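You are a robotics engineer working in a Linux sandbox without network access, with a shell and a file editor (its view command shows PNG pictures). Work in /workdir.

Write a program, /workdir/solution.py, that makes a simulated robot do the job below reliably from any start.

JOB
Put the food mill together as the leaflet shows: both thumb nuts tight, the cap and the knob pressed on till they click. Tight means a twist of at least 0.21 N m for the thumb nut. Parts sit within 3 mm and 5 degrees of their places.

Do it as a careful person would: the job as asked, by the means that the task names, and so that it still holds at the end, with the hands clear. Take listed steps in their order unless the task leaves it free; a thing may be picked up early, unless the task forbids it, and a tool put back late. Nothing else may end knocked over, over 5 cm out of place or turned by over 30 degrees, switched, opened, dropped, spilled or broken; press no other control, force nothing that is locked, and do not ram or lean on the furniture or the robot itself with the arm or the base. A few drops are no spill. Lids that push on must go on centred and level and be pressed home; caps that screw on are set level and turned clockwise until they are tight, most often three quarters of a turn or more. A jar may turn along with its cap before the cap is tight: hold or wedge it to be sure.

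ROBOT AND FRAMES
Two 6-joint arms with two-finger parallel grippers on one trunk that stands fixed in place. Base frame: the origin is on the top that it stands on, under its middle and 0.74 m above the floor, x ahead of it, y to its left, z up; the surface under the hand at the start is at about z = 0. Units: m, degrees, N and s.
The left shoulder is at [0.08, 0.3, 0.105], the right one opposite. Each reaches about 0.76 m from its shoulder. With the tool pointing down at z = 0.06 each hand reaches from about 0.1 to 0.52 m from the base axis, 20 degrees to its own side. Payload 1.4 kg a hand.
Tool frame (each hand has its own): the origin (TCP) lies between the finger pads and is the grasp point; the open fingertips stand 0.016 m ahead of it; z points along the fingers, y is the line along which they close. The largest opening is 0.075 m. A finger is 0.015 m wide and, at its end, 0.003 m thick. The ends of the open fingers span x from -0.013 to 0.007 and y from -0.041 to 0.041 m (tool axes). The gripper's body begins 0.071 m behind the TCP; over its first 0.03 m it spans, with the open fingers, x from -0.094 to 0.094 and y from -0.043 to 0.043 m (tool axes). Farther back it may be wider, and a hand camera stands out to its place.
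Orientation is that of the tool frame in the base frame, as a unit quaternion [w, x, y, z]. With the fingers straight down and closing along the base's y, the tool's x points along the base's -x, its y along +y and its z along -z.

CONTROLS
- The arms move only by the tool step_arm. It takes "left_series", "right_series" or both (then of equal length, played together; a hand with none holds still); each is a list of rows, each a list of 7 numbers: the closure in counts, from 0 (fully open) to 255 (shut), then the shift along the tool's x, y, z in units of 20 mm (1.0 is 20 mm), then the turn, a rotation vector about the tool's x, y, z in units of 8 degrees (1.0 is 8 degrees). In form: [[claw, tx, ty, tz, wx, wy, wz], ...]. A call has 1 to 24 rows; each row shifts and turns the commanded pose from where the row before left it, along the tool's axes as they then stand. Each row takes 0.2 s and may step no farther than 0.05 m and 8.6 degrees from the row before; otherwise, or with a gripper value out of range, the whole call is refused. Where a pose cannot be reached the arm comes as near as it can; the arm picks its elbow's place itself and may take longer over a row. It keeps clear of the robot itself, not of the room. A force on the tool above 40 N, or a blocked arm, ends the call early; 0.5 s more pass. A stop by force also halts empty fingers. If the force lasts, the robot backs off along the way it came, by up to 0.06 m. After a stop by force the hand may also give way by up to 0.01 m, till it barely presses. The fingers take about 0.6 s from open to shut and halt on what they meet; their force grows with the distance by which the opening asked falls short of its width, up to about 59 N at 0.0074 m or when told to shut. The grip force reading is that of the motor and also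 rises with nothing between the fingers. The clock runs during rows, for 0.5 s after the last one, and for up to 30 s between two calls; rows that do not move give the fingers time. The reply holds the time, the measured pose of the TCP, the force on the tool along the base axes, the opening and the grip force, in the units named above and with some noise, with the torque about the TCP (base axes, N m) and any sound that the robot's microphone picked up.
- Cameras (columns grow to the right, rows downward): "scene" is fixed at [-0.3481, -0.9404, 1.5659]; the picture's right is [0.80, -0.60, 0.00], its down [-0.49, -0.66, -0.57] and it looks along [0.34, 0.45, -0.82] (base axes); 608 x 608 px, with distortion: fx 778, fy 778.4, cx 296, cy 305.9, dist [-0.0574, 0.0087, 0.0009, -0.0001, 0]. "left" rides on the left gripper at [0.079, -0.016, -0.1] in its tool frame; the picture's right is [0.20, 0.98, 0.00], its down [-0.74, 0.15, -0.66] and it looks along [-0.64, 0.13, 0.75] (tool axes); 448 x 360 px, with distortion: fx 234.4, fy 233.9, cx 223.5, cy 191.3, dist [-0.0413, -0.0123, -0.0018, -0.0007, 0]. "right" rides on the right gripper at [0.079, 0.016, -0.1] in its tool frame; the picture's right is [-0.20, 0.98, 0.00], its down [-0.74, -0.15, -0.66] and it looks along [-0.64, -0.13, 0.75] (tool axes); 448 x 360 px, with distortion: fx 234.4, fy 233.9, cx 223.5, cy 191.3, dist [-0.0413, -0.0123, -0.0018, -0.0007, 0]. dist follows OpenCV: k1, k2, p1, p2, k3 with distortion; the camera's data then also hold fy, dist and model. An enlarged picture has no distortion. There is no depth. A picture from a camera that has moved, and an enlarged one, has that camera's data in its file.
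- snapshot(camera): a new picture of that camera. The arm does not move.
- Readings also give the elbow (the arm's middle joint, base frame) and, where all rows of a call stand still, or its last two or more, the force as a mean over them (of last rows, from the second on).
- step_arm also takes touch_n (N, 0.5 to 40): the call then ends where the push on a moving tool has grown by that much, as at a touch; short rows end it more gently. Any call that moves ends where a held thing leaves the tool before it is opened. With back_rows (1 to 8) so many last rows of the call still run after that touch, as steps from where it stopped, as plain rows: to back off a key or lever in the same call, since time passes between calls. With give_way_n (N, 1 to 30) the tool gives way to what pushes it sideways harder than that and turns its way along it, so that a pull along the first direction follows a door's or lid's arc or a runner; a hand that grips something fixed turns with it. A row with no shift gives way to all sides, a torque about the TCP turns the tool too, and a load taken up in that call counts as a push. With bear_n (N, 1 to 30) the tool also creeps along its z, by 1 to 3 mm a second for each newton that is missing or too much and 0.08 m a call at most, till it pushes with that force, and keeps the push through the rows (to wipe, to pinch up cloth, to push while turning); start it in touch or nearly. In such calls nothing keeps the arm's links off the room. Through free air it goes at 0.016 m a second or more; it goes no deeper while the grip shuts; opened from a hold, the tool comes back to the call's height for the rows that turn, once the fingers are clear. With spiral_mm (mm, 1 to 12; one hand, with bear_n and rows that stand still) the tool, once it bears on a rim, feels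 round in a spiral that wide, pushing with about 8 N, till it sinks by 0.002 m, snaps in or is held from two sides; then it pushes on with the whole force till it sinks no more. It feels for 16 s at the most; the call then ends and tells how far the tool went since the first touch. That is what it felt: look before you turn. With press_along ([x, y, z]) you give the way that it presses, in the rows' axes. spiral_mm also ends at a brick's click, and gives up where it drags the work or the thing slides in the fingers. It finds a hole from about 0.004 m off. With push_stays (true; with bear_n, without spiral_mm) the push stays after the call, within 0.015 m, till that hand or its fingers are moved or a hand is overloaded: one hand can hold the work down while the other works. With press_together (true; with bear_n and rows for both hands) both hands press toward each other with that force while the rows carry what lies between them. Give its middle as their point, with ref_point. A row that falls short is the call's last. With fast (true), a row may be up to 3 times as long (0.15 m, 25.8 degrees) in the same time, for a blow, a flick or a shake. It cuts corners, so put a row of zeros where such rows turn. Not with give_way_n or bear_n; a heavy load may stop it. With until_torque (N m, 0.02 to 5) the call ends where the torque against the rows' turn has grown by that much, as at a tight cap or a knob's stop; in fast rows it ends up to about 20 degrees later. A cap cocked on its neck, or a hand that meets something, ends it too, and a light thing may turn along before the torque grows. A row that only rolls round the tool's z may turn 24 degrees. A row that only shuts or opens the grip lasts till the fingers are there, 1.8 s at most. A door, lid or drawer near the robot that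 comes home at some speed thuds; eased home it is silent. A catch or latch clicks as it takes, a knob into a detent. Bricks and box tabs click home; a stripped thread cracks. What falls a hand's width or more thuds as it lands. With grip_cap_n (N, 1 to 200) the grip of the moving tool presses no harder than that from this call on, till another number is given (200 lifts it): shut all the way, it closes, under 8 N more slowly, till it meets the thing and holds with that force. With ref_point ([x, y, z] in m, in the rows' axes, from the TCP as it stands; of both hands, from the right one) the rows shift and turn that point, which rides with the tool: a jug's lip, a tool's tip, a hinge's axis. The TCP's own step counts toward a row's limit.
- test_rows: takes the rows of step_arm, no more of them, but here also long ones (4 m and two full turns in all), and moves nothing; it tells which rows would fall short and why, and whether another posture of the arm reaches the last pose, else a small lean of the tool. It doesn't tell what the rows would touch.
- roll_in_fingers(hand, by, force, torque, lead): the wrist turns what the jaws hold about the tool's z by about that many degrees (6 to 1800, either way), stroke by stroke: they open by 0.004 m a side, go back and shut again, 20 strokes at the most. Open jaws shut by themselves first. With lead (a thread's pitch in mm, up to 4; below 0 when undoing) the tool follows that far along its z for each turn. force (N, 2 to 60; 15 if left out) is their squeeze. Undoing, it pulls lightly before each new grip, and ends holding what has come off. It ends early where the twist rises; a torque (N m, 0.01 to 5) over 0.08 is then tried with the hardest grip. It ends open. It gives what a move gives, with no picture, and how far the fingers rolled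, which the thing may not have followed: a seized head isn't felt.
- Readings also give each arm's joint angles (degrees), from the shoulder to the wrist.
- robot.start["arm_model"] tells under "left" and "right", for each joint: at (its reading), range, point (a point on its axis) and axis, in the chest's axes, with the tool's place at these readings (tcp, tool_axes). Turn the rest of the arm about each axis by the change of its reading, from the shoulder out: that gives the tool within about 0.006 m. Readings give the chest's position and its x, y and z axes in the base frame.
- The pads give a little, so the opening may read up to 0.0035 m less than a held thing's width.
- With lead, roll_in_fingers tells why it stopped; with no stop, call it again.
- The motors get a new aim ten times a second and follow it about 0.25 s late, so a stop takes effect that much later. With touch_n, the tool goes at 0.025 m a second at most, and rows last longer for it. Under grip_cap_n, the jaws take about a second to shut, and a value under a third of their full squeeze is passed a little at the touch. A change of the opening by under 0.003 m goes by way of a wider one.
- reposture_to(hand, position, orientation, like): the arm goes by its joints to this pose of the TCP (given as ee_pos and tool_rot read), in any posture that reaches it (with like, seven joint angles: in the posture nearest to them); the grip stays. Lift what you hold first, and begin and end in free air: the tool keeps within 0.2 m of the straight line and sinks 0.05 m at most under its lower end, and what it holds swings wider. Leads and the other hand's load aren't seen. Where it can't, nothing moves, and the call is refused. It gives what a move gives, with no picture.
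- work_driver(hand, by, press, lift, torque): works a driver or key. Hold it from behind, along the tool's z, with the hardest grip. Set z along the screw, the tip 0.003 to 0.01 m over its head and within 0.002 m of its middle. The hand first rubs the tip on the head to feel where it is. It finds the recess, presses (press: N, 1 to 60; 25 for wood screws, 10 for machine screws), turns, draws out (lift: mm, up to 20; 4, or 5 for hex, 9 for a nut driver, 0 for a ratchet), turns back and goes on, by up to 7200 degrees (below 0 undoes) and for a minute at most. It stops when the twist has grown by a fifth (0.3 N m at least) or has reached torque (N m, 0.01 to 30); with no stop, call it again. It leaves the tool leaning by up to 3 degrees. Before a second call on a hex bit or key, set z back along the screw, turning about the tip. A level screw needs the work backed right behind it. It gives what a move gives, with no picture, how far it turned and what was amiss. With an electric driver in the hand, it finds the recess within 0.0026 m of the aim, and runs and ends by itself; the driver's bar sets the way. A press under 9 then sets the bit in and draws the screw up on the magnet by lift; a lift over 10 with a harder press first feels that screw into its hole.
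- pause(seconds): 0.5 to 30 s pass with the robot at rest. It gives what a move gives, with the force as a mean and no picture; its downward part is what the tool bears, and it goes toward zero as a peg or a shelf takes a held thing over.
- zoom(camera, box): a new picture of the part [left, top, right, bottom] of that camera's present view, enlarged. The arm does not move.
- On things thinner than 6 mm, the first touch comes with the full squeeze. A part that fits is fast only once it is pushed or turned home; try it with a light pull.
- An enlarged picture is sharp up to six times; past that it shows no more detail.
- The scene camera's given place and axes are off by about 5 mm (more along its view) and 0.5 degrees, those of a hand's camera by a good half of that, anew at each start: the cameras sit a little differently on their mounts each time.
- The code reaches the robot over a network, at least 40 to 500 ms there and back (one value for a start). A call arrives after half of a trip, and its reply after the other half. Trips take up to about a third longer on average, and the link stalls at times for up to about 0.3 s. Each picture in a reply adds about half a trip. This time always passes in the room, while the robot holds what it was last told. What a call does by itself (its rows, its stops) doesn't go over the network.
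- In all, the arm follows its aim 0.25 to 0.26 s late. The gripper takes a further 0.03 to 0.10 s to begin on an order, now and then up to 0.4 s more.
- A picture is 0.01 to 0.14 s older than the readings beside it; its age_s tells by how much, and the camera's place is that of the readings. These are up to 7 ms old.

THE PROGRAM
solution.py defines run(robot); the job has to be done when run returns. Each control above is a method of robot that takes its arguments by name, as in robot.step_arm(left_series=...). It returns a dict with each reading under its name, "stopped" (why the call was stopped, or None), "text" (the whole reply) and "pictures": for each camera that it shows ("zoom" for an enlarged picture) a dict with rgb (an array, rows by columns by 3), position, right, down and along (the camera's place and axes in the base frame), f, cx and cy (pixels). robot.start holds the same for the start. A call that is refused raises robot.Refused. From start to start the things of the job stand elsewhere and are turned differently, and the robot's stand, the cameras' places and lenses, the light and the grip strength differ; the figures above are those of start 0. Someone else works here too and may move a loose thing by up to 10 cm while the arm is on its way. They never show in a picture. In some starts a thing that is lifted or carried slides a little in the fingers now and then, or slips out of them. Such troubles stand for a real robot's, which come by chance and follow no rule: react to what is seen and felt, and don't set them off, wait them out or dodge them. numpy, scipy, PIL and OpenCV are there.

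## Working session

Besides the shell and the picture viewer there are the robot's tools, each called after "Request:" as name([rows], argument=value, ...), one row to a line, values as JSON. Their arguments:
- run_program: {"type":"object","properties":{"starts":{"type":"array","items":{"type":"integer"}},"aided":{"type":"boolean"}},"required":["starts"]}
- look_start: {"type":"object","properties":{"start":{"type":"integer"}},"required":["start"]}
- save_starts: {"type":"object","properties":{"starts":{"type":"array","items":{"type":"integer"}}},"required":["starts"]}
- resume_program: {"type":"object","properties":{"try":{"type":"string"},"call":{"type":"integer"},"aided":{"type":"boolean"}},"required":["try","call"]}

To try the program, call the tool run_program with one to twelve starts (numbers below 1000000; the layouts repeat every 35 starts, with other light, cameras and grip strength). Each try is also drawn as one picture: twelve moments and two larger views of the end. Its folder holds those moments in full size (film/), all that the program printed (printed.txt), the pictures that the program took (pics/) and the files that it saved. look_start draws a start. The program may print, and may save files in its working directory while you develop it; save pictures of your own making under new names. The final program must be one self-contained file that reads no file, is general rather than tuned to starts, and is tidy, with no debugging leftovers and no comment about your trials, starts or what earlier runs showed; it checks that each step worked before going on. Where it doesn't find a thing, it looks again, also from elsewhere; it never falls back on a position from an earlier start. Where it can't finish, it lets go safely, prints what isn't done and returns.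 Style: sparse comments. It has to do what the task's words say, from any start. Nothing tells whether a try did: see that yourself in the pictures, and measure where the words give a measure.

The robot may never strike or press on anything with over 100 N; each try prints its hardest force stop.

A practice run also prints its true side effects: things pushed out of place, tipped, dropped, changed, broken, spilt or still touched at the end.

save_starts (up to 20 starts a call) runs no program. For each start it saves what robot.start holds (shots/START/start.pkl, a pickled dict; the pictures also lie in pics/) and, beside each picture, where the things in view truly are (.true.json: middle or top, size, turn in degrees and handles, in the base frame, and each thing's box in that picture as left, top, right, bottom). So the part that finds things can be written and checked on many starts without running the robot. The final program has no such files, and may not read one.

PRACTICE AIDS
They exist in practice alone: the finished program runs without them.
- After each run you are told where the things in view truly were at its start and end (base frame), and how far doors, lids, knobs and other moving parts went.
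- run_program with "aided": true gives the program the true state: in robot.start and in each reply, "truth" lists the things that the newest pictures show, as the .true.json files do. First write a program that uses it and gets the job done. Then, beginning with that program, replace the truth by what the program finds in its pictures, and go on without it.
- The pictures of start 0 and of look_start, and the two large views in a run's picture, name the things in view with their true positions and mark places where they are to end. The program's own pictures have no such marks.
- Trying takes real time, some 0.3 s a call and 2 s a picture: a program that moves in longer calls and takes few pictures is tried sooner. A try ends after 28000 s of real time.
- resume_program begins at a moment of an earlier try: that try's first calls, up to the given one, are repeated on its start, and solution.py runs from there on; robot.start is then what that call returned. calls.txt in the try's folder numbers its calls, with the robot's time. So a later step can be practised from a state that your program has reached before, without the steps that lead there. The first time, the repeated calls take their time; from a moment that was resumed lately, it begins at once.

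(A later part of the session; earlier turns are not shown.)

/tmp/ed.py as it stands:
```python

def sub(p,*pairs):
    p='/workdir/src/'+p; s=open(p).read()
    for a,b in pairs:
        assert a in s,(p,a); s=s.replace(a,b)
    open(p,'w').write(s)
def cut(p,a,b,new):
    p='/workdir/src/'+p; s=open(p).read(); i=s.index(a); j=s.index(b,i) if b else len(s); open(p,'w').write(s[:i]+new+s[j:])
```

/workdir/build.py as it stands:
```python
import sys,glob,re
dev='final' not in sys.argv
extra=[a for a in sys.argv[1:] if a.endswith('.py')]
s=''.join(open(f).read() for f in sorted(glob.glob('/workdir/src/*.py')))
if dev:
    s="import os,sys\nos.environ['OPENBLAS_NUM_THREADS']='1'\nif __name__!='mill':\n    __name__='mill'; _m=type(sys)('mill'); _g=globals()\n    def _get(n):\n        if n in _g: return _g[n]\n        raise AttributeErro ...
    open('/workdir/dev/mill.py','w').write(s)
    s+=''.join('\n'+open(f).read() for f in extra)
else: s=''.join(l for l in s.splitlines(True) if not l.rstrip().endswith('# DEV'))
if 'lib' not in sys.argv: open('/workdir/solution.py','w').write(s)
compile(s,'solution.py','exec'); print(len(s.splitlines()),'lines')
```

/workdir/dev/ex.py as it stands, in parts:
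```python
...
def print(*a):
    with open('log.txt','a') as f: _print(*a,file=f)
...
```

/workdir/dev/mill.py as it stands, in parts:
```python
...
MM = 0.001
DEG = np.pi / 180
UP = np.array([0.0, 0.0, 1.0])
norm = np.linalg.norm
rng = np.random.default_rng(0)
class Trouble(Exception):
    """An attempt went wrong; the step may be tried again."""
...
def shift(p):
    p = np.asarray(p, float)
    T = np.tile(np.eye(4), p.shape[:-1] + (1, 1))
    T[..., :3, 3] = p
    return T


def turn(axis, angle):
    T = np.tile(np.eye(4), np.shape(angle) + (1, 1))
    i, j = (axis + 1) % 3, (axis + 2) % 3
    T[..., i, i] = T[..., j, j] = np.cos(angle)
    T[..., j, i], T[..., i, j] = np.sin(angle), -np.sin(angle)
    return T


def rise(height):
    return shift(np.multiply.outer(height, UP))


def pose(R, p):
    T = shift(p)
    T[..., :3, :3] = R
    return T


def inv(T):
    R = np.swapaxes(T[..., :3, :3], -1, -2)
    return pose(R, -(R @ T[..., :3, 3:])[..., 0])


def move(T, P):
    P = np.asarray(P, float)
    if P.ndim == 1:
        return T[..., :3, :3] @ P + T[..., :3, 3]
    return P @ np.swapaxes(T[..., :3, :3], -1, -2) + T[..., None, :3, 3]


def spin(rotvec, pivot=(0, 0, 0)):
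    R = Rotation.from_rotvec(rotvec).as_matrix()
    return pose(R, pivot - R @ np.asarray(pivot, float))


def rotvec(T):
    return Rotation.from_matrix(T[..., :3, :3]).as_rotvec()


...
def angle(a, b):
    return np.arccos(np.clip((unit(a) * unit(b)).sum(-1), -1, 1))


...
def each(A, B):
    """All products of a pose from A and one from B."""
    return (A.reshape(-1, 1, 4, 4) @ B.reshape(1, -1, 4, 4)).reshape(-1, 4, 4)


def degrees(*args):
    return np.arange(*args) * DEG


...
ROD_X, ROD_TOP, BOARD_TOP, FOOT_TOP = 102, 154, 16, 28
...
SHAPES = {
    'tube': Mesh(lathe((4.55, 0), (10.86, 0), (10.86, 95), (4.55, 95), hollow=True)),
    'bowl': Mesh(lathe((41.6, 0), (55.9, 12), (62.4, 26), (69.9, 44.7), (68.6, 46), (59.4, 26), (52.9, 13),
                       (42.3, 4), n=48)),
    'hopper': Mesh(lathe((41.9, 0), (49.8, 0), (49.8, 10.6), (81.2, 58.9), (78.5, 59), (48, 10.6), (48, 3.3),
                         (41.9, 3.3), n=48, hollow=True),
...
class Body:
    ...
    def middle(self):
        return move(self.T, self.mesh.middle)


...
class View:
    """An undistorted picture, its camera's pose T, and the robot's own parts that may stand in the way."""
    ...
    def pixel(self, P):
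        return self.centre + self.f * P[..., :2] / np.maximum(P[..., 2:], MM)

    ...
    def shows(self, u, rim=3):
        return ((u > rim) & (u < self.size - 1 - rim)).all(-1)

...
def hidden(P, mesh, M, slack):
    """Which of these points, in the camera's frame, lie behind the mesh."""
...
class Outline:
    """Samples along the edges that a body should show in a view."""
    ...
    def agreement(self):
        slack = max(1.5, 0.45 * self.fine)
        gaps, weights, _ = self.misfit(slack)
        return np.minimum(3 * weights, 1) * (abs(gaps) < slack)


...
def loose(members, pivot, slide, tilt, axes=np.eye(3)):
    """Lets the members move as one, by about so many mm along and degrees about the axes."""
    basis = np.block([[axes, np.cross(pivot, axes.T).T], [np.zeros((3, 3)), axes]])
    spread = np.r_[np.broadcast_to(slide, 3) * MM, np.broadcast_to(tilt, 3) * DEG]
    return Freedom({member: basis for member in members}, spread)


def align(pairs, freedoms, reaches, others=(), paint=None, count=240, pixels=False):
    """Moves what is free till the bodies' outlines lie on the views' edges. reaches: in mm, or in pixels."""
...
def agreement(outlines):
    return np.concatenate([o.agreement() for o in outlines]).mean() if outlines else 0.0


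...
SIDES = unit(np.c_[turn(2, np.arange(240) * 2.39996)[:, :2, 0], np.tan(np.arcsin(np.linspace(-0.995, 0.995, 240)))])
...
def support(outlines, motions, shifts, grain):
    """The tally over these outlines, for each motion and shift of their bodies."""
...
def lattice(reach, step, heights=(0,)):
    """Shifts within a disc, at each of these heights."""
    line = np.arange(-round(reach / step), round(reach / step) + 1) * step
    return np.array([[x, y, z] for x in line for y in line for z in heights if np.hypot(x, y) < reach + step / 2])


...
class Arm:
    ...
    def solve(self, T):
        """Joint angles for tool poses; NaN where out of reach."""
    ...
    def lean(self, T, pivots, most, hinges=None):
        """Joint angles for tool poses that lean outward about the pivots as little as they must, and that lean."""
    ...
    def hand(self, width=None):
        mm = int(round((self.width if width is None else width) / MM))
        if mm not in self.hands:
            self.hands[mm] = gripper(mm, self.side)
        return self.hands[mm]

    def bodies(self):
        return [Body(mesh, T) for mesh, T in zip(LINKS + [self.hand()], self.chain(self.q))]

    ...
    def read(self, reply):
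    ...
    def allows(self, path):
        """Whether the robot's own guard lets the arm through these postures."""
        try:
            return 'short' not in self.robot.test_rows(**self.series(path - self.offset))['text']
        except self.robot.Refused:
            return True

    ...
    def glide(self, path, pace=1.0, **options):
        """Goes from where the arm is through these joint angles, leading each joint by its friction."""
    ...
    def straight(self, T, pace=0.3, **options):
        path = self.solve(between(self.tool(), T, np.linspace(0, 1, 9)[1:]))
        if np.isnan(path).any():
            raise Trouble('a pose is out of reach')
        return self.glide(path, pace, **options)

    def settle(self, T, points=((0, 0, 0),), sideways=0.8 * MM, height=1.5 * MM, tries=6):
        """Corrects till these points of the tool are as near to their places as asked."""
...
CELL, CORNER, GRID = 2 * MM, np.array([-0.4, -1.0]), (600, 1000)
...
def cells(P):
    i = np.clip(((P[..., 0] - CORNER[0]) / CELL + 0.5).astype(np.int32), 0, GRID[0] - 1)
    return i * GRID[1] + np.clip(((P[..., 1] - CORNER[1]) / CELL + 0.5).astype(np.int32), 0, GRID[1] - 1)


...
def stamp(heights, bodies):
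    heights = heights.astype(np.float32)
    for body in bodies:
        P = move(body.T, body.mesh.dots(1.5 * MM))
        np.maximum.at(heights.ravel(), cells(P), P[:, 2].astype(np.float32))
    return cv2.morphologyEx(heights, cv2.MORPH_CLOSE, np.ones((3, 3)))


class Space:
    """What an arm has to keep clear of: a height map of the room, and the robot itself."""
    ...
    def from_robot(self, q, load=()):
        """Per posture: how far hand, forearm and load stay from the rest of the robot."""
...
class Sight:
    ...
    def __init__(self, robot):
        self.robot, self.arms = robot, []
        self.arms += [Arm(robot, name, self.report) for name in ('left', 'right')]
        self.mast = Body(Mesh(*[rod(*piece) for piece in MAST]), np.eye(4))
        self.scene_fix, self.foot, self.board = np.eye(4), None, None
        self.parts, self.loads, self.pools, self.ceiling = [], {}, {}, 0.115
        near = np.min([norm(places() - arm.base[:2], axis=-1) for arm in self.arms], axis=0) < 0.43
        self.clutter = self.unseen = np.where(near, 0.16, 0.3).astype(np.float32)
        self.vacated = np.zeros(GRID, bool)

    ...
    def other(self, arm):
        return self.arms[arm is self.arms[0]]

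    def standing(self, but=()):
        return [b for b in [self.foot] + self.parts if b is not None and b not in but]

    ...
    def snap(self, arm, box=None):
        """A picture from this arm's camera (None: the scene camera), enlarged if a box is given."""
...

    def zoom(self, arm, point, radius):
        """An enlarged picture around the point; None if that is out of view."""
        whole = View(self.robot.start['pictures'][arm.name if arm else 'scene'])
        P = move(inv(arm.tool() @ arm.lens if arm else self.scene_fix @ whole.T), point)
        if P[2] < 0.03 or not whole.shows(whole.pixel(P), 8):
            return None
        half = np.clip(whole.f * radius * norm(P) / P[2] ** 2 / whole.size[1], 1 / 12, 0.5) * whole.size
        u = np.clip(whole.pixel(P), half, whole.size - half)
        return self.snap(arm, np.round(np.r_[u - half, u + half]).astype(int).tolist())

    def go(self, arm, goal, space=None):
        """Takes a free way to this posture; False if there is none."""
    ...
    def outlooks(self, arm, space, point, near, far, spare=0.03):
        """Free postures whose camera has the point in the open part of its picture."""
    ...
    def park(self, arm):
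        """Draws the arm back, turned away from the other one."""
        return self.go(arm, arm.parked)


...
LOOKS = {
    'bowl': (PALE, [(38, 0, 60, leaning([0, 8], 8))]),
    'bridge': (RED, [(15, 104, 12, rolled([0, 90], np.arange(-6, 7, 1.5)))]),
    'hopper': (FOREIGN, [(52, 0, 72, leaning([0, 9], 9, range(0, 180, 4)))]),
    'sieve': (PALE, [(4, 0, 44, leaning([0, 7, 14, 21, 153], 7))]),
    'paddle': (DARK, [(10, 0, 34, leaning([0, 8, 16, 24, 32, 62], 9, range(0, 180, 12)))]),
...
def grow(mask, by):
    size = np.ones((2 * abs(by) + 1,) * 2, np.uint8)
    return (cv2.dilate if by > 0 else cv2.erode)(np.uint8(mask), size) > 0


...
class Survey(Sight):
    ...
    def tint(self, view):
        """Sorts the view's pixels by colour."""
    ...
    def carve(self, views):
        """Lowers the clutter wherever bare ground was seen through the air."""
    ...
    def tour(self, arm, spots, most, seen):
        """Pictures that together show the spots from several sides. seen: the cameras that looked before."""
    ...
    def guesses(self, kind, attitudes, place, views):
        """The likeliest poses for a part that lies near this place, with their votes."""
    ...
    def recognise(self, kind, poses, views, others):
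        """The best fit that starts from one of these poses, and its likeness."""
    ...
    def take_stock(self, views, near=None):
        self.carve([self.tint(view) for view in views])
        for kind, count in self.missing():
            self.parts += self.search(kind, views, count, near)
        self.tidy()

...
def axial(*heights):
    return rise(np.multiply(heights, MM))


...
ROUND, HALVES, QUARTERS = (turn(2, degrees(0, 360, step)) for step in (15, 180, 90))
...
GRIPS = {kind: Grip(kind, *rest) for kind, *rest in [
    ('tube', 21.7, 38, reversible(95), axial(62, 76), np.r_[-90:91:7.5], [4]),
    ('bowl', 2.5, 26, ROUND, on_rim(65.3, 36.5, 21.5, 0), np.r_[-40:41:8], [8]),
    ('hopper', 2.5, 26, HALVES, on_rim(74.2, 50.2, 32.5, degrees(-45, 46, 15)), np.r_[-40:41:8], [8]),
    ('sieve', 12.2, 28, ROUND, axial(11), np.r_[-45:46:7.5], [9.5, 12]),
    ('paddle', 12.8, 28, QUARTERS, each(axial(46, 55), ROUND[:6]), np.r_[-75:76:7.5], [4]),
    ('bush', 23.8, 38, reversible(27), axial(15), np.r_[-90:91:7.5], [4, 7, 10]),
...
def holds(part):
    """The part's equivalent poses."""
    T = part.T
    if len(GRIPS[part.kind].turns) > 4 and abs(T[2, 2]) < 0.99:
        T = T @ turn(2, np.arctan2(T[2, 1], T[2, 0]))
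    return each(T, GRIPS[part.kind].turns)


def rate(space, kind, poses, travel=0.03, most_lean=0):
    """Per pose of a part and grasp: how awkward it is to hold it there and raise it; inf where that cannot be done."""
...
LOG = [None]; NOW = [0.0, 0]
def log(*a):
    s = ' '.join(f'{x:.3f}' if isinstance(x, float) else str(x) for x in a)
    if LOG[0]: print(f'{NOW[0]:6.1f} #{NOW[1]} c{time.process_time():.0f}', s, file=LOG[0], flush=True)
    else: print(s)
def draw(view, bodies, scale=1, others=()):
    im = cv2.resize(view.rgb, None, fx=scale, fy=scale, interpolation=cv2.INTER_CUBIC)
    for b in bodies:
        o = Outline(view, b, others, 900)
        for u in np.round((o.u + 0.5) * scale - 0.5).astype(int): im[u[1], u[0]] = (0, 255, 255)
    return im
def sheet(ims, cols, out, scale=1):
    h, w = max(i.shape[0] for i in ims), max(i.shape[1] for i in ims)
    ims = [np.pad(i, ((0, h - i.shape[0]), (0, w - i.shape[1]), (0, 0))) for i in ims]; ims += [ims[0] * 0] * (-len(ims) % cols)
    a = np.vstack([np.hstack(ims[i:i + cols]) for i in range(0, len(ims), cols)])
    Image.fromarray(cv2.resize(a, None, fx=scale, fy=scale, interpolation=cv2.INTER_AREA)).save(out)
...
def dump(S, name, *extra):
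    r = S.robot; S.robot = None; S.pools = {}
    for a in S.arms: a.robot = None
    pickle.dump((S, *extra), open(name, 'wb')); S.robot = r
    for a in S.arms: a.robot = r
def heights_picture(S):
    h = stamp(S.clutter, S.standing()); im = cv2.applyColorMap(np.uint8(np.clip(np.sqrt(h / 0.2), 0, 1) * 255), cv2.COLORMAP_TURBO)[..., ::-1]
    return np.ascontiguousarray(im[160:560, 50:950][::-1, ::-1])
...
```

```bash
cd /workdir && python3 - <<'E'
exec(open('/tmp/ed.py').read())
sub('80_grips.py',("('paddle', 12.8, 28, QUARTERS, each(axial(46, 55), ROUND[:6]), np.r_[-75:76:7.5], [4]),","('paddle', 12.8, 28, HALVES, each(axial(50), ROUND[:12]), np.r_[-75:76:7.5], [4]),"))
sub('60_sight.py',("""        if P[2] < 0.03 or not whole.shows(whole.pixel(P), 8):
            return None
""","""        if P[2] < 0.03 or not whole.shows(whole.pixel(P), 8) or self.open_to(camera, point, radius / 2, arm) < 0.15:
            return None
"""),
("""        P = move(inv(arm.tool() @ arm.lens if arm else self.scene_fix @ whole.T), point)
""","""        camera = arm.tool() @ arm.lens if arm else self.scene_fix @ whole.T
        P = move(inv(camera), point)
"""),
("    def zoom(self, arm, point, radius):",'''    def open_to(self, camera, point, radius, carrier):
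        """How much of the place around the point the robot leaves open to a camera with this pose."""
        P = move(inv(camera), point + radius * SIDES[::8] * [1, 1, 0.6])
        screens = [(b.mesh, inv(camera) @ b.T) for a in self.arms if a is not carrier for b in a.bodies()]
        screens += [(carrier.hand(), inv(carrier.lens))] if carrier else []
        return 1 - np.any([hidden(P, mesh, M, 0) for mesh, M in screens], axis=0).mean()

    def zoom(self, arm, point, radius):'''))
E
cat > src/85_hands.py <<'E'


# ---------------------------------------------------------------- picking up and putting down

def travel_time(arm, q):
    return abs((q - arm.q) * [1.5, 1, 1, 1, 1, 0.7]).max(-1)


class Hands(Survey):
    """Takes parts up and puts them down."""

    def __init__(self, robot):
        super().__init__(robot)
        self.mounted, self.close = [], []

    def close_ups(self, point, radius):
        """Whole and enlarged views of a place, from two sides."""
        wholes, zooms = [], []
        for arm in sorted(self.arms, key=lambda arm: abs(norm((point - arm.base)[:2]) - 0.15)):
            if len(zooms) < 2 and arm not in self.loads and self.park(self.other(arm)):
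                space = self.space(arm)
                q, cameras = self.outlooks(arm, space, point, 0.15 + radius, 0.34 + radius, radius + 0.02)
                rays = cameras[:, :3, 3] - point
                costs = travel_time(arm, q) + 5 * norm(rays, axis=1) + 2 * abs(angle(rays, UP) - 40 * DEG)
                for _ in range(min(len(q), 5)):
                    crowded = sum(6 * np.maximum(40 * DEG - angle(rays, v.T[:3, 3] - point), 0) for v in zooms)
                    k = (costs + crowded).argmin()
                    costs[k] += 100
                    if len(zooms) < 2 and self.go(arm, q[k], space):
                        wholes.append(self.tint(self.snap(arm)))
                        zooms += [self.tint(view) for view in [self.zoom(arm, point, radius + 0.025)] if view]
        return wholes, zooms

    def inspect(self, part):
        """Measures the part from close by; False if it isn't there."""
        wholes, self.close = self.close_ups(part.middle, part.mesh.radius)
        others, found, likeness = self.standing([part]), None, 0.0
        for view in self.close:
            view.unknown = view.flags
        if self.close:
            poses = [part.T]
            if part not in self.mounted:
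                small = part.mesh.radius < 0.04
                attitudes = np.vstack([way[3] for way in LOOKS[part.kind][1]]) if small else pose(part.T[:3, :3], [0, 0, 0])[None]
                poses += [T for _, T in self.guesses(part.kind, attitudes, part.middle[:2], self.close)]
            found, likeness = self.recognise(part.kind, poses, self.close, others)
            log('inspect', part.kind, float(likeness), found.middle, (found.middle - part.middle) / MM, float(angle(found.T[:3, 2], UP) / DEG))  # DEV
            keep_fit(self.close, [found], others, 'inspect')  # DEV
        self.carve(wholes)
        if likeness > 0.5:
            part.T = found.T
        return likeness > 0.5, wholes

    def locate(self, kind, choose):
        """A loose part of this kind, freshly measured. choose picks among several."""
        place, views = None, []
        for effort in range(5):
            spare = [b for b in self.parts if b.kind == kind and b not in self.mounted]
            if spare:
                part = min(spare, key=choose)
                there, wholes = self.inspect(part)
                if there:
                    return part
                self.parts.remove(part)
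                place, views = part.middle, views + wholes
            spots = self.spots()
            nearby = place is not None and effort < 2
            spots = spots[norm(spots[:, :2] - place[:2], axis=1) < 0.14] if nearby else spots
            self.ceiling = 0.07
            for arm in self.arms:
                if len(spots) and norm(spots - arm.base, axis=1).min() < 0.35 and self.park(self.other(arm)):
                    views += self.tour(arm, spots, 4 if nearby else 9, [v.T for v in views])
            self.take_stock(views, place if nearby else None)
            self.ceiling = 0.0
        raise Trouble(f'the {kind} is not to be found')

    def resting_places(self, part):
        """Free, level places on the ground for the part, the handiest first."""
        free = (self.heights([part]) < self.floor + MM) & (self.unseen < self.floor + MM)
        room = sum(cv2.distanceTransform(np.uint8(free & (abs(self.floor - z) < MM)), cv2.DIST_L2, 5) * CELL
                   for z in (0, BOARD_TOP * MM))
        fits = np.argwhere(room[::5, ::5] > part.mesh.radius + 0.012) * 5
        spots = np.c_[CORNER + CELL * fits, self.floor[tuple(fits.T)]]
        reach = np.array([norm(spots[:, :2] - arm.base[:2], axis=1) for arm in self.arms])
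        costs = (abs(reach - 0.3).sum(0) + 0.4 * norm(spots - part.middle, axis=1) + (reach.min(0) < 0.17)
                 - 4 * np.minimum(room[tuple(fits.T)] - part.mesh.radius, 0.04))
        chosen = []
        for spot in spots[np.argsort(costs)]:
            if all(norm(spot - other) > 0.06 for other in chosen):
                chosen.append(spot)
        return chosen

    def plan(self, part, seat, scatter):
        """Arm, equivalent pose and grasp to take the part with, where it goes next, and whether that is its seat."""
        kind, grip, heights = part.kind, GRIPS[part.kind], self.heights([part])
        spaces = [Space(heights, arm, self.other(arm), self.other(arm).parked) for arm in self.arms]
        starts, ends = holds(part), each(seat.frame(), seat.turns)
        takes = np.array([rate(space, kind, starts, self.clearance(part), 12) for space in spaces]) + grip.costs
        takes += scatter * rng.random(takes.shape)
        gives = np.array([rate(space, kind, ends, seat.travel, seat.lean) for space in spaces])
        gives += grip.seat_costs + seat.costs()[:, None]

        def cheapest(gives):
            total = takes.min(1) + gives.min(1)
            a, n = np.unravel_index(total.argmin(), total.shape)
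            return total[a, n], self.arms[a], starts[takes[a, :, n].argmin()], grip.grasps[n], gives[a, :, n].argmin()

        best, arm, start, grasp, k = cheapest(gives)
        plan, round_ = (arm, start, grasp, seat.turns[k], True), len(grip.turns) > 4
        log('direct', kind, float(best), arm.name, float(takes.min()), float(gives.min()))  # DEV
        tips = [0, 9, -9, 18, -18] if part.mesh.radius < 0.025 else [0]
        tips += [90, -90] * bool(part.T[2, 2] < -0.3 and part.mesh.radius < 0.025)
        for spot in self.resting_places(part)[:8]:
            if best < 13:
                break
            for yaw in ROUND[:1] if round_ else ROUND[::3]:
                rests = each(shift(spot) @ yaw, grip.turns[:24])
                onward = np.array([rate(space, kind, rests).min(0) for space in spaces]) + grip.costs + gives.min(1)
                drops = each(rests, turn(1, np.multiply(tips, DEG)))
                drops = rise(spot[2] - move(drops, part.mesh.points)[..., 2].min(1)) @ drops
                extra = np.tile([onward.min() + abs(tip) / 6 if abs(tip) < 45 else 30 for tip in tips], len(rests))
                if np.isfinite(extra).any():
                    cost, arm, start, grasp, k = cheapest(np.array([rate(s, kind, drops) for s in spaces]) + extra[:, None])
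                    if 0.6 * cost + 3 < best:
                        best, plan = 0.6 * cost + 3, (arm, start, grasp, drops[k], False)
        log('plan', kind, float(best), plan[0].name, plan[4], 'pitch', float(angle(plan[2][:3, 2], -UP) / DEG), plan[3][:3, 3])  # DEV
        if not np.isfinite(best):
            raise Trouble(f'there is no way to grasp the {kind}')
        return plan

    def clearance(self, part):
        """How far the part has to be raised before it can be moved sideways."""
        on_stack = norm((part.middle - self.foot.middle)[:2]) < 0.13 and part.middle[2] > 0.045
        low = move(part.T, part.mesh.points)[:, 2].min() + (0.056 if part.kind == 'hopper' else 0)
        return max(0.03, (0.17 - low) * on_stack)

    def follow(self, arm, tools, pivots=None, hinge=None, pace=0.3, **options):
        """Goes through these tool poses, leaning outward where the arm has to."""
        hinges = None if hinge is None else np.tile(hinge, (len(tools), 1))
        q, _ = arm.lean(tools, tools[:, :3, 3] if pivots is None else pivots, 30, hinges)
        if np.isnan(q).any():
            raise Trouble('a pose is out of reach')
        return arm.glide(q, pace, **options)

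    def back_off(self, arm, distance=0.045):
        self.follow(arm, arm.tool() @ rise(-np.linspace(0, distance, 6)[1:]), pace=0.4)

    def lift(self, arm, height):
        self.follow(arm, rise(np.linspace(0, height, 9)[1:]) @ arm.tool(), pace=0.35)

    def pick(self, arm, part, grasp):
        grip, others = GRIPS[part.kind], self.standing([part])
        self.park(self.other(arm))
        arm.grip(grip.opening)
        above = part.T @ grasp @ rise(-0.045)
        if not self.go(arm, arm.lean(above[None], above[None, :3, 3], 22)[0][0]):
            raise Trouble(f'there is no free way to the {part.kind}')
        big = part.mesh.radius > 0.06
        view = self.tint(self.snap(arm) if big else self.zoom(arm, part.middle, part.mesh.radius + 0.02) or self.snap(arm))
        shifts = lattice(5 * MM, MM)
        score = support([Outline(view, part, others)], np.eye(4)[None], shifts, 1.3 * MM)[0] * (1 - 20 * norm(shifts, axis=1))
        before, close = part.T, [copy.copy(v) for v in self.close]
        for member in [part] + close:
            member.T = shift(shifts[score.argmax()]) @ member.T
        freedoms = [loose([part], part.middle, [2, 2, 0.8], 1.5)] + [loose([v], v.T[:3, 3], 1, 0.25) for v in close]
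        align([(v, part) for v in close + [view]], freedoms, (2.5, 1.2), others, count=120)
        likeness = self.likeness(part, [view], others)
        log('pregrasp', part.kind, float(likeness), (part.T - before)[:3, 3] / MM)  # DEV
        keep_fit([view], [part], others, 'pregrasp')  # DEV
        if likeness < 0.35:
            raise Trouble(f'the {part.kind} is no longer where it was')
        tool = part.T @ grasp
        if self.space(arm).from_robot(arm.solve(tool)[None])[0] < 0.045 and not arm.allows(np.linspace(arm.q, arm.solve(tool), 4)[1:]):
            raise Trouble(f'the arm cannot get at the {part.kind} this way')
        self.follow(arm, tool @ rise(-np.linspace(0.035, 0.008, 4)))
        arm.settle(tool @ rise(-0.008), sideways=1.5 * MM, height=3 * MM, tries=1)
        error = arm.settle(tool, sideways=1.0 * MM, height=0.9 * MM, tries=3)
        log('at grasp', (arm.tool() - tool)[:3, 3] / MM, arm.force)  # DEV
        if norm((arm.tool() - tool)[:3, 3]) > 4 * MM or error > 4 * MM:
            self.back_off(arm)
            raise Trouble(f'the fingers are blocked at the {part.kind}')
        arm.grip(0)
        log('gripped', arm.width / MM, (arm.tool() - tool)[:3, 3] / MM)  # DEV
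        if not -5 * MM < arm.width - grip.width < 3 * MM:
            arm.grip(grip.opening)
            self.back_off(arm)
            raise Trouble(f'the fingers missed the {part.kind}')
        height = self.clearance(part)
        self.vacated |= grow(stamp(np.zeros(GRID), [part]) > 0, 4)
        self.parts.remove(part)
        self.loads[arm] = Body(part.mesh, inv(arm.tool()) @ part.T, part.kind)
        self.lift(arm, height)
        self.measure(arm, self.held(arm))

    def held(self, arm):
        load = self.loads[arm]
        return Body(load.mesh, arm.tool() @ load.T, load.kind)

    def let_go(self, arm):
        """Opens the fingers and draws them back; gives the part."""
        part = self.held(arm)
        arm.grip(GRIPS[part.kind].opening)
        del self.loads[arm]
        self.parts.append(part)
        self.back_off(arm)
        return part

    def measure(self, arm, part, seat=None):
        """Fits the part, and the stack if a seat is given, to enlarged pictures from the cameras that see them."""
        stack, tool, holding = [self.foot] + self.mounted if seat else [], arm.tool(), arm in self.loads
        marks, radius = (seat.marks(), seat.sight) if seat else ([part.middle], part.mesh.radius + 0.02)
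        groups = []
        for eye in (arm, self.other(arm), None) if seat else (arm,):
            views = [self.zoom(eye, mark, radius) for mark in marks if seat or radius < 0.075]
            views = [view for view in views if view]
            groups.append(views + [self.snap(arm)] if eye is arm and (not views or part.mesh.radius > 0.06) else views)
        others, views = self.standing([part]) + [part], sum(groups, [])
        for group in filter(None, groups if seat else []):
            own = group is groups[0]
            shifts = lattice(6 * MM, 0.75 * MM) @ (np.eye(3) if own else group[0].T[:3, :3].T)
            score = support([Outline(v, b, others, 90) for v in group for b in stack], np.eye(4)[None], shifts, MM)[0]
            step = shifts[(score * (1 - 25 * norm(shifts, axis=1))).argmax()]
            for member in stack + [part] * (not holding) if own else group:
                member.T = shift(step if own else -step) @ member.T
        pivot, axes = (tool[:3, 3], tool[:3, :3]) if holding else (part.T[:3, 3], np.eye(3))
        slips = degrees(-21, 22, 3) if holding and part.mesh.radius < 0.06 else degrees(-8, 8.1, 1) if holding else np.zeros(1)
        motions = np.array([spin(slip * axes[:, 1], pivot) for slip in slips])
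        shifts = lattice(7 * MM, MM, [-MM, 0, MM] if holding else np.arange(-2, 9) * MM) @ axes[:, [0, 2, 1] if holding else [0, 1, 2]].T
        score = support([Outline(v, part, others, 90) for v in views], motions, shifts, 1.3 * MM)
        m, k = np.unravel_index((score * (1 - 20 * norm(shifts, axis=1) - 0.3 * abs(slips)[:, None])).argmax(), score.shape)
        before, part.T = part.T, shift(shifts[k]) @ motions[m] @ part.T
        thin = GRIPS[part.kind].width < 5 * MM
        freedoms = [loose([part], pivot, *(([2, 1 + thin, 2], [1 + 2 * thin, 3, 1 + 2 * thin]) if holding else (2, 2)), axes)]
        freedoms += [loose(group, group[0].T[:3, 3], 1.5, 0.3) for group in groups[1:] if group]
        if seat:
            freedoms.append(loose(stack, np.mean(marks, 0), [2, 2, 1], [0.15, 0.15, 1]))
            if seat.host() is not self.foot:
                freedoms.append(loose([seat.host()], seat.host().T[:3, 3], [0.5, 0.5, 0.3], [1, 1, 6]))
        outlines = align([(v, b) for v in views for b in stack + [part]], freedoms, (3, 1.8, 1), others, count=150)
        fit, backdrop = (agreement([o for o in outlines if (o.body is part) == wanted]) for wanted in (True, False))
        log('measure', part.kind, [len(g) for g in groups], float(fit), float(backdrop), 'moved', (part.T - before)[:3, 3] / MM, rotvec(inv(tool) @ part.T @ inv(before) @ tool) / DEG, 'foot', self.foot.T[:3, 3])  # DEV
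        keep_fit(views, stack + [part], others, 'measure')  # DEV
        if holding:
            if fit < 0.33 or arm.width < GRIPS[part.kind].width - 6 * MM:
                raise Trouble(f'the {part.kind} has slipped')
            self.loads[arm].T = inv(tool) @ part.T
        return fit

    def put_down(self, arm, goal):
        load = self.loads[arm]
        above = rise(0.03) @ goal @ inv(load.T)
        if not self.go(arm, arm.lean(above[None], above[None, :3, 3], 20)[0][0]):
            raise Trouble(f'there is no free way to put the {load.kind} down')
        self.measure(arm, self.held(arm))
        self.follow(arm, rise(np.linspace(0.02, 0.005, 3)) @ goal @ inv(load.T))
        arm.settle(goal @ inv(load.T), sideways=3 * MM, height=MM, tries=3)
        self.let_go(arm)
E
cat > src/90_job.py <<'E'


# ---------------------------------------------------------------- the job

class Seat:
    """Where a part goes (mm): its place on the host, how far it slides on, how high over the seat it is clear of all."""

    def __init__(self, job, kind, host, x, z, travel, clear, sight):
        self.job, self.kind, self.host_kind, self.place = job, kind, host, shift([x * MM, 0, z * MM])
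        self.travel, self.clear, self.sight = travel * MM, clear * MM, sight * MM
        self.turns = {'hopper': HALVES, 'bridge': HALVES, 'paddle': QUARTERS, 'crank': QUARTERS}.get(kind, ROUND)
        self.lean = 2 if kind == 'nut' else 8
        xs = [-ROD_X, ROD_X] if kind in ('hopper', 'bridge') else [0]
        self.mouths = np.array([[x, 0, 56 * (kind == 'hopper')] for x in xs]) * MM

    def host(self):
        return next(b for b in [self.job.foot] + self.job.mounted if b.kind == self.host_kind)

    def frame(self):
        return self.host().T @ self.place

    def marks(self):
        return move(self.frame() @ rise(self.travel), self.mouths)

    def costs(self):
        """The crank is best set along the bridge, which then bears it when the knob is pressed on."""
        return 3.0 * (self.kind == 'crank') * abs(each(self.frame(), self.turns)[:, :3, 0] @ self.job.foot.T[:3, 1])


# In the leaflet's order.
STEPS = [('tube', 'foot', -ROD_X, 28, 126, 140, 55), ('tube', 'foot', ROD_X, 28, 126, 140, 55),
         ('bowl', 'foot', 0, 28, 10, 32, 125), ('hopper', 'foot', 0, 67, 31, 46, 55),
         ('sieve', 'hopper', 0, 3.3, 12, 70, 95), ('paddle', 'sieve', 0, 2, 21, 68, 95),
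         ('bush', 'paddle', 0, 25.5, 61.5, 74, 55), ('bridge', 'foot', 0, 126, 33, 45, 55),
         ('nut', 'foot', -ROD_X, 136, 18, 32, 45), ('nut', 'foot', ROD_X, 136, 18, 32, 45),
         ('crank', 'paddle', 0, 65, 22, 34, 75), ('cap', 'paddle', 0, 76.2, 10.8, 26, 45),
         ('knob', 'crank', 62.4, 10.9, 20, 33, 50)]


class Job(Hands):
    def watch(self, arm, seat):
        """Brings this arm's camera to where it has the seat in view, from another side than the working hand's."""
        worker, marks = self.other(arm), seat.marks()
        point = marks.mean(0) + UP * max(0.12 - marks[0, 2], 0) * (seat.kind != 'bowl')
        space = Space(stamp(self.heights(), [self.held(worker)]), arm, worker)
        q, cameras = self.outlooks(arm, space, point, 0.24, 0.62, 0.13)
        rays, own = cameras[:, :3, 3] - point, (worker.tool() @ worker.lens)[:3, 3] - point
        slope = 45 if seat.kind in ('sieve', 'paddle', 'bowl') else 68
        costs = (4 * norm(rays, axis=1) + 2 * abs(angle(rays, UP) - slope * DEG) - np.sin(angle(rays, own))
                 + 40 * np.maximum(0.07 - space.from_robot(q), 0) + 0.4 * travel_time(arm, q))
        order = np.argsort(costs)[:30]
        blocked = [1 - np.mean([self.open_to(cameras[k], mark, 0.015, arm) for mark in marks]) for k in order]
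        any(self.go(arm, q[k], space) for k in order[np.argsort(costs[order] + 3 * np.array(blocked))][:4])

    def course(self, arm, seat, twist, heights):
        """The postures in which the held part is at these heights over its seat."""
        poses = seat.frame() @ rise(np.atleast_1d(heights)) @ twist
        hinges = poses[:, :3, 0] if seat.kind == 'bridge' else None
        q, _ = arm.lean(poses @ inv(self.loads[arm].T), move(poses, seat.mouths.mean(0)), 25, hinges)
        if np.isnan(q).any():
            raise Trouble(f'the seat of the {seat.kind} is out of reach')
        return q

    def offset(self, seat, part):
        """How far the part's holes are beside their axes at most, and how high they are over the seat."""
        P = move(inv(seat.frame()) @ part.T, seat.mouths)
        return min(norm((P - seat.mouths * way)[:, :2], axis=1).max() for way in (1, -1)), (P - seat.mouths)[:, 2]

    def slide(self, arm, seat, twist, height, pace=0.12, **options):
        now = self.offset(seat, self.held(arm))[1].mean()
        heights = np.linspace(now, height, int(abs(now - height) / (4 * MM)) + 2)[1:]
        arm.glide(self.course(arm, seat, twist, heights), pace, **options)
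        return self.offset(seat, self.held(arm))[1].max()

    def line_up(self, arm, seat, twist):
        """Brings the held part just over its guide."""
        for attempt in range(4):
            self.measure(arm, self.held(arm), seat)
            beside, heights = self.offset(seat, self.held(arm))
            log('line up', beside / MM, (heights - seat.travel) / MM)  # DEV
            if beside < (0.6 + 0.15 * attempt) * MM and heights.min() > seat.travel and heights.max() < seat.travel + 5 * MM:
                return
            tool = arm.tool(self.course(arm, seat, twist, seat.travel + 3 * MM)[0])
            error = arm.settle(tool, move(self.loads[arm].T, seat.mouths), 0.5 * MM)
            log('settled', error / MM)  # DEV
            if attempt and beside < 1.5 * MM and error < 0.8 * MM:
                return

    def insert(self, arm, seat, twist):
        if not self.go(arm, self.course(arm, seat, twist, seat.clear)[0]):
            raise Trouble(f'there is no free way to the seat of the {seat.kind}')
        self.watch(self.other(arm), seat)
        self.measure(arm, self.held(arm), seat)
        self.slide(arm, seat, twist, seat.travel + 4 * MM, 0.25)
        checkpoint(self, 'hover_' + seat.kind, arm, seat, twist)  # DEV
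        self.lower(arm, seat, twist)

    def lower(self, arm, seat, twist):
        for attempt in range(5):
            self.line_up(arm, seat, twist)
            height = self.slide(arm, seat, twist, seat.travel - 7 * MM, 0.08)
            log('entered', (height - seat.travel) / MM, self.offset(seat, self.held(arm))[0] / MM, arm.force)  # DEV
            while height < seat.travel - 3.5 * MM:
                goal = max(height - 0.03, -2 * MM)
                height = self.slide(arm, seat, twist, goal, 0.15)
                log('slid', goal / MM, height / MM, self.offset(seat, self.held(arm))[0] / MM, arm.force)  # DEV
                if height < 1.5 * MM:
                    return
                if height > goal + 4 * MM or goal < 0:
                    break
            self.measure(arm, self.held(arm), seat)
            log('blocked', self.offset(seat, self.held(arm)))  # DEV
            self.slide(arm, seat, twist, seat.travel + 4 * MM, 0.2)
        raise Trouble(f'the {seat.kind} does not go on')

    def seated(self, arm, seat, part):
        fit = self.measure(arm, part, seat)
        beside, heights = self.offset(seat, part)
        tilt = angle(part.T[:3, 2], self.foot.T[:3, 2])
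        log('seated?', seat.kind, float(fit), beside / MM, heights / MM, float(tilt / DEG))  # DEV
        return fit > 0.4 and beside < 2.5 * MM and abs(heights).max() < 2.5 * MM and tilt < 4.5 * DEG

    def mount(self, seat):
        for attempt in range(8):
            part = self.locate(seat.kind, lambda b: norm(b.middle - seat.frame()[:3, 3]))
            arm, part.T, grasp, goal, final = self.plan(part, seat, attempt / 2)
            self.pick(arm, part, grasp)
            if not final:
                self.put_down(arm, goal)
                continue
            self.insert(arm, seat, goal)
            part = self.let_go(arm)
            if self.seated(arm, seat, part):
                self.mounted.append(part)
                return
            raise Trouble('not seated')
E
cat >> dev/hooks.py <<'E'
def keep_fit(views, bodies, others, name):
    if LOG[0] and views:
        os.makedirs('fits', exist_ok=True)
        sheet([draw(v, bodies, 1, others) for v in views], 3, f'fits/{NOW[1]:04d}_{name}_{bodies[-1].kind}.jpg')
def checkpoint(S, name, *extra):
    if LOG[0]:
        close, S.close = S.close, []; hands = [a.hands for a in S.arms]
        for a in S.arms: a.hands = {}
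        pools = S.pools; dump(S, f'cp_{NOW[1] + BASE[0]:04d}_{name}.pkl', *extra); S.close = close; S.pools = pools
        for a, h in zip(S.arms, hands): a.hands = h
BASE = [0]
def restore(robot, pattern):
    f = sorted(glob.glob('/workdir/runs/' + pattern))[-1]; S, *extra = pickle.load(open(f, 'rb')); BASE[0] = int(f.split('cp_')[1][:4])
    S.robot = robot
    for a in S.arms: a.robot = robot
    for b in S.parts + list(S.loads.values()): b.mesh = SHAPES[b.kind]
    S.first = getattr(S, 'first', None)
    return (S, *extra)
E
cat > /tmp/p.py <<'E'
import sys; sys.path.insert(0,'/workdir/dev')
import mill; from mill import *
mill.log=lambda *a:None
for s in map(int,sys.argv[1:]):
    S,V=pickle.load(open(f'/tmp/u{s}.pkl','rb')); S.__class__=Job; S.mounted=[]; S.ceiling=0; out=[]; t0=time.process_time()
    for step in STEPS:
        seat=Seat(S,*step); part=min([b for b in S.parts if b.kind==seat.kind and b not in S.mounted],key=lambda b:norm(b.middle-seat.frame()[:3,3])); o=seat.kind+':'
        if angle(part.T[:3,2],UP)<12*DEG and seat.kind in('nut','cap','bush'): part.T=shift([*part.middle[:2],S.floor.ravel()[cells(part.middle)]])
        for n in range(4):
            S.vacated|=grow(stamp(np.zeros(GRID),[part])>0,4)
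            try: arm,part.T,grasp,goal,final=S.plan(part,seat,0)
            except Trouble: o+='FAIL'; break
            o+=f"{arm.name[0]}{np.degrees(angle(grasp[:3,2],-UP)):.0f}"+('' if final else '>')
            if final: break
            part.T=goal if abs(goal[2,2])<.5 else shift([*goal[:2,3],S.floor.ravel()[cells(goal[:3,3])]]) if len(GRIPS[part.kind].turns)>4 else goal
        part.T=seat.frame()@(goal if 'FAIL' not in o else np.eye(4)); S.mounted.append(part); out.append(o)
    print(s,f'{time.process_time()-t0:.0f}s',' '.join(out),flush=True)
E
python3 - <<'E'
exec(open('/tmp/ed.py').read())
sub('60_sight.py',("whole = View(self.robot.start['pictures'][arm.name if arm else 'scene'])","whole = self.wholes[arm]"),
("        self.mast = Body(","        self.wholes = {arm: View(robot.start['pictures'][arm.name if arm else 'scene']) for arm in self.arms + [None]}\n        self.mast = Body("))
E
python3 build.py lib; (python3 /tmp/p.py 1 2 4 5 6 & python3 /tmp/p.py 8 15 18 19; wait)
```

```text
1952 lines
1 7s tube:l23 tube:l30 bowl:r22 hopper:l33 sieve:l8 paddle:l8 bush:r15 bridge:FAIL nut:l4 nut:r0 crank:r15 cap:r15 knob:r23
2 7s tube:l23 tube:r15 bowl:r22 hopper:l33 sieve:l0 paddle:l8 bush:r15 bridge:FAIL nut:l11 nut:r4 crank:r15 cap:r15 knob:l30
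4 6s tube:r23 tube:r23 bowl:r23 hopper:l36 sieve:r0 paddle:r15 bush:r8 bridge:r0 nut:r4 nut:r11 crank:r35 cap:r8 knob:r15
8 26s tube:r23 tube:r23 bowl:r22 hopper:FAIL sieve:r0 paddle:r15 bush:FAIL bridge:r0 nut:r53>r0 nut:r11 crank:r15 cap:r8 knob:r15
5 9s tube:r23 tube:r23 bowl:r22 hopper:r36 sieve:r0 paddle:r30 bush:r45>r8 bridge:FAIL nut:r0 nut:r0 crank:r35 cap:r8 knob:r15
6 6s tube:r23 tube:r23 bowl:r23 hopper:FAIL sieve:r0 paddle:r8 bush:r8 bridge:r5 nut:r0 nut:r0 crank:r30 cap:r23 knob:r23
15 43s tube:r23 tube:r23 bowl:r22 hopper:r33 sieve:r0 paddle:r15 bush:r53 bridge:FAIL nut:FAIL nut:r11 crank:r10 cap:r135>r53 knob:r75>r30
18 23s tube:r23 tube:r23 bowl:r22 hopper:r33 sieve:l15 paddle:r8 bush:FAIL bridge:FAIL nut:r8 nut:r4 crank:r15 cap:FAIL knob:r38
19 10s tube:r23 tube:r23 bowl:r23 hopper:r36 sieve:r0 paddle:r23 bush:r60 bridge:r0 nut:r0 nut:r45>r0 crank:r15 cap:r8 knob:r23
```

```bash
cd /workdir && sed -i 's/^mill.log=lambda \*a:None/mill.log=lambda *a:L.append(a); L=[]/; s/except Trouble: o+=.FAIL.; break/except Trouble: o+="FAIL"+str(np.round([x for x in L if x[0]=="direct"][-1][4:],1)); break/' /tmp/p.py && sed -i 's/mill.log=lambda \*a:L.append(a); L=\[\]/L=[]; mill.log=lambda *a:L.append(a)/' /tmp/p.py && (python3 /tmp/p.py 1 2 5 6 & python3 /tmp/p.py 8 15 18; wait); cat > /tmp/h.py <<'E'
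import sys; sys.path.insert(0,'/workdir/dev')
import mill; from mill import *
ims=[]
for s in (1,8,18,15):
    S,V=pickle.load(open(f'/tmp/u{s}.pkl','rb')); S.ceiling=0; im=heights_picture(S); c=int((0.9-S.foot.T[1,3])/CELL); ims.append(im[40:340,c-330:c+330])
sheet(ims,2,'/tmp/o.png')
E
python3 /tmp/h.py
```

```text
1 7s tube:l23 tube:l30 bowl:r22 hopper:l33 sieve:l8 paddle:l8 bush:r15 bridge:FAIL[inf 1.3] nut:l4 nut:r0 crank:r15 cap:r15 knob:r23
2 7s tube:l23 tube:r15 bowl:r22 hopper:l33 sieve:l0 paddle:l8 bush:r15 bridge:FAIL[inf 1.3] nut:l11 nut:r4 crank:r15 cap:r15 knob:l30
5 10s tube:r23 tube:r23 bowl:r22 hopper:r36 sieve:r0 paddle:r30 bush:r45>r8 bridge:FAIL[inf 2.1] nut:r0 nut:r0 crank:r35 cap:r8 knob:r15
8 27s tube:r23 tube:r23 bowl:r22 hopper:FAIL[0.8 1.4] sieve:r0 paddle:r15 bush:FAIL[inf 1.1] bridge:r0 nut:r53>r0 nut:r11 crank:r15 cap:r8 knob:r15
6 6s tube:r23 tube:r23 bowl:r23 hopper:FAIL[0.8 1.5] sieve:r0 paddle:r8 bush:r8 bridge:r5 nut:r0 nut:r0 crank:r30 cap:r23 knob:r23
15 46s tube:r23 tube:r23 bowl:r22 hopper:r33 sieve:r0 paddle:r15 bush:r53 bridge:FAIL[inf 2.2] nut:FAIL[inf 2.2] nut:r11 crank:r10 cap:r135>r53 knob:r75>r30
18 26s tube:r23 tube:r23 bowl:r22 hopper:r33 sieve:l15 paddle:r8 bush:FAIL[inf  1.] bridge:FAIL[inf 1.3] nut:r8 nut:r4 crank:r15 cap:FAIL[inf 1.5] knob:r38
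```

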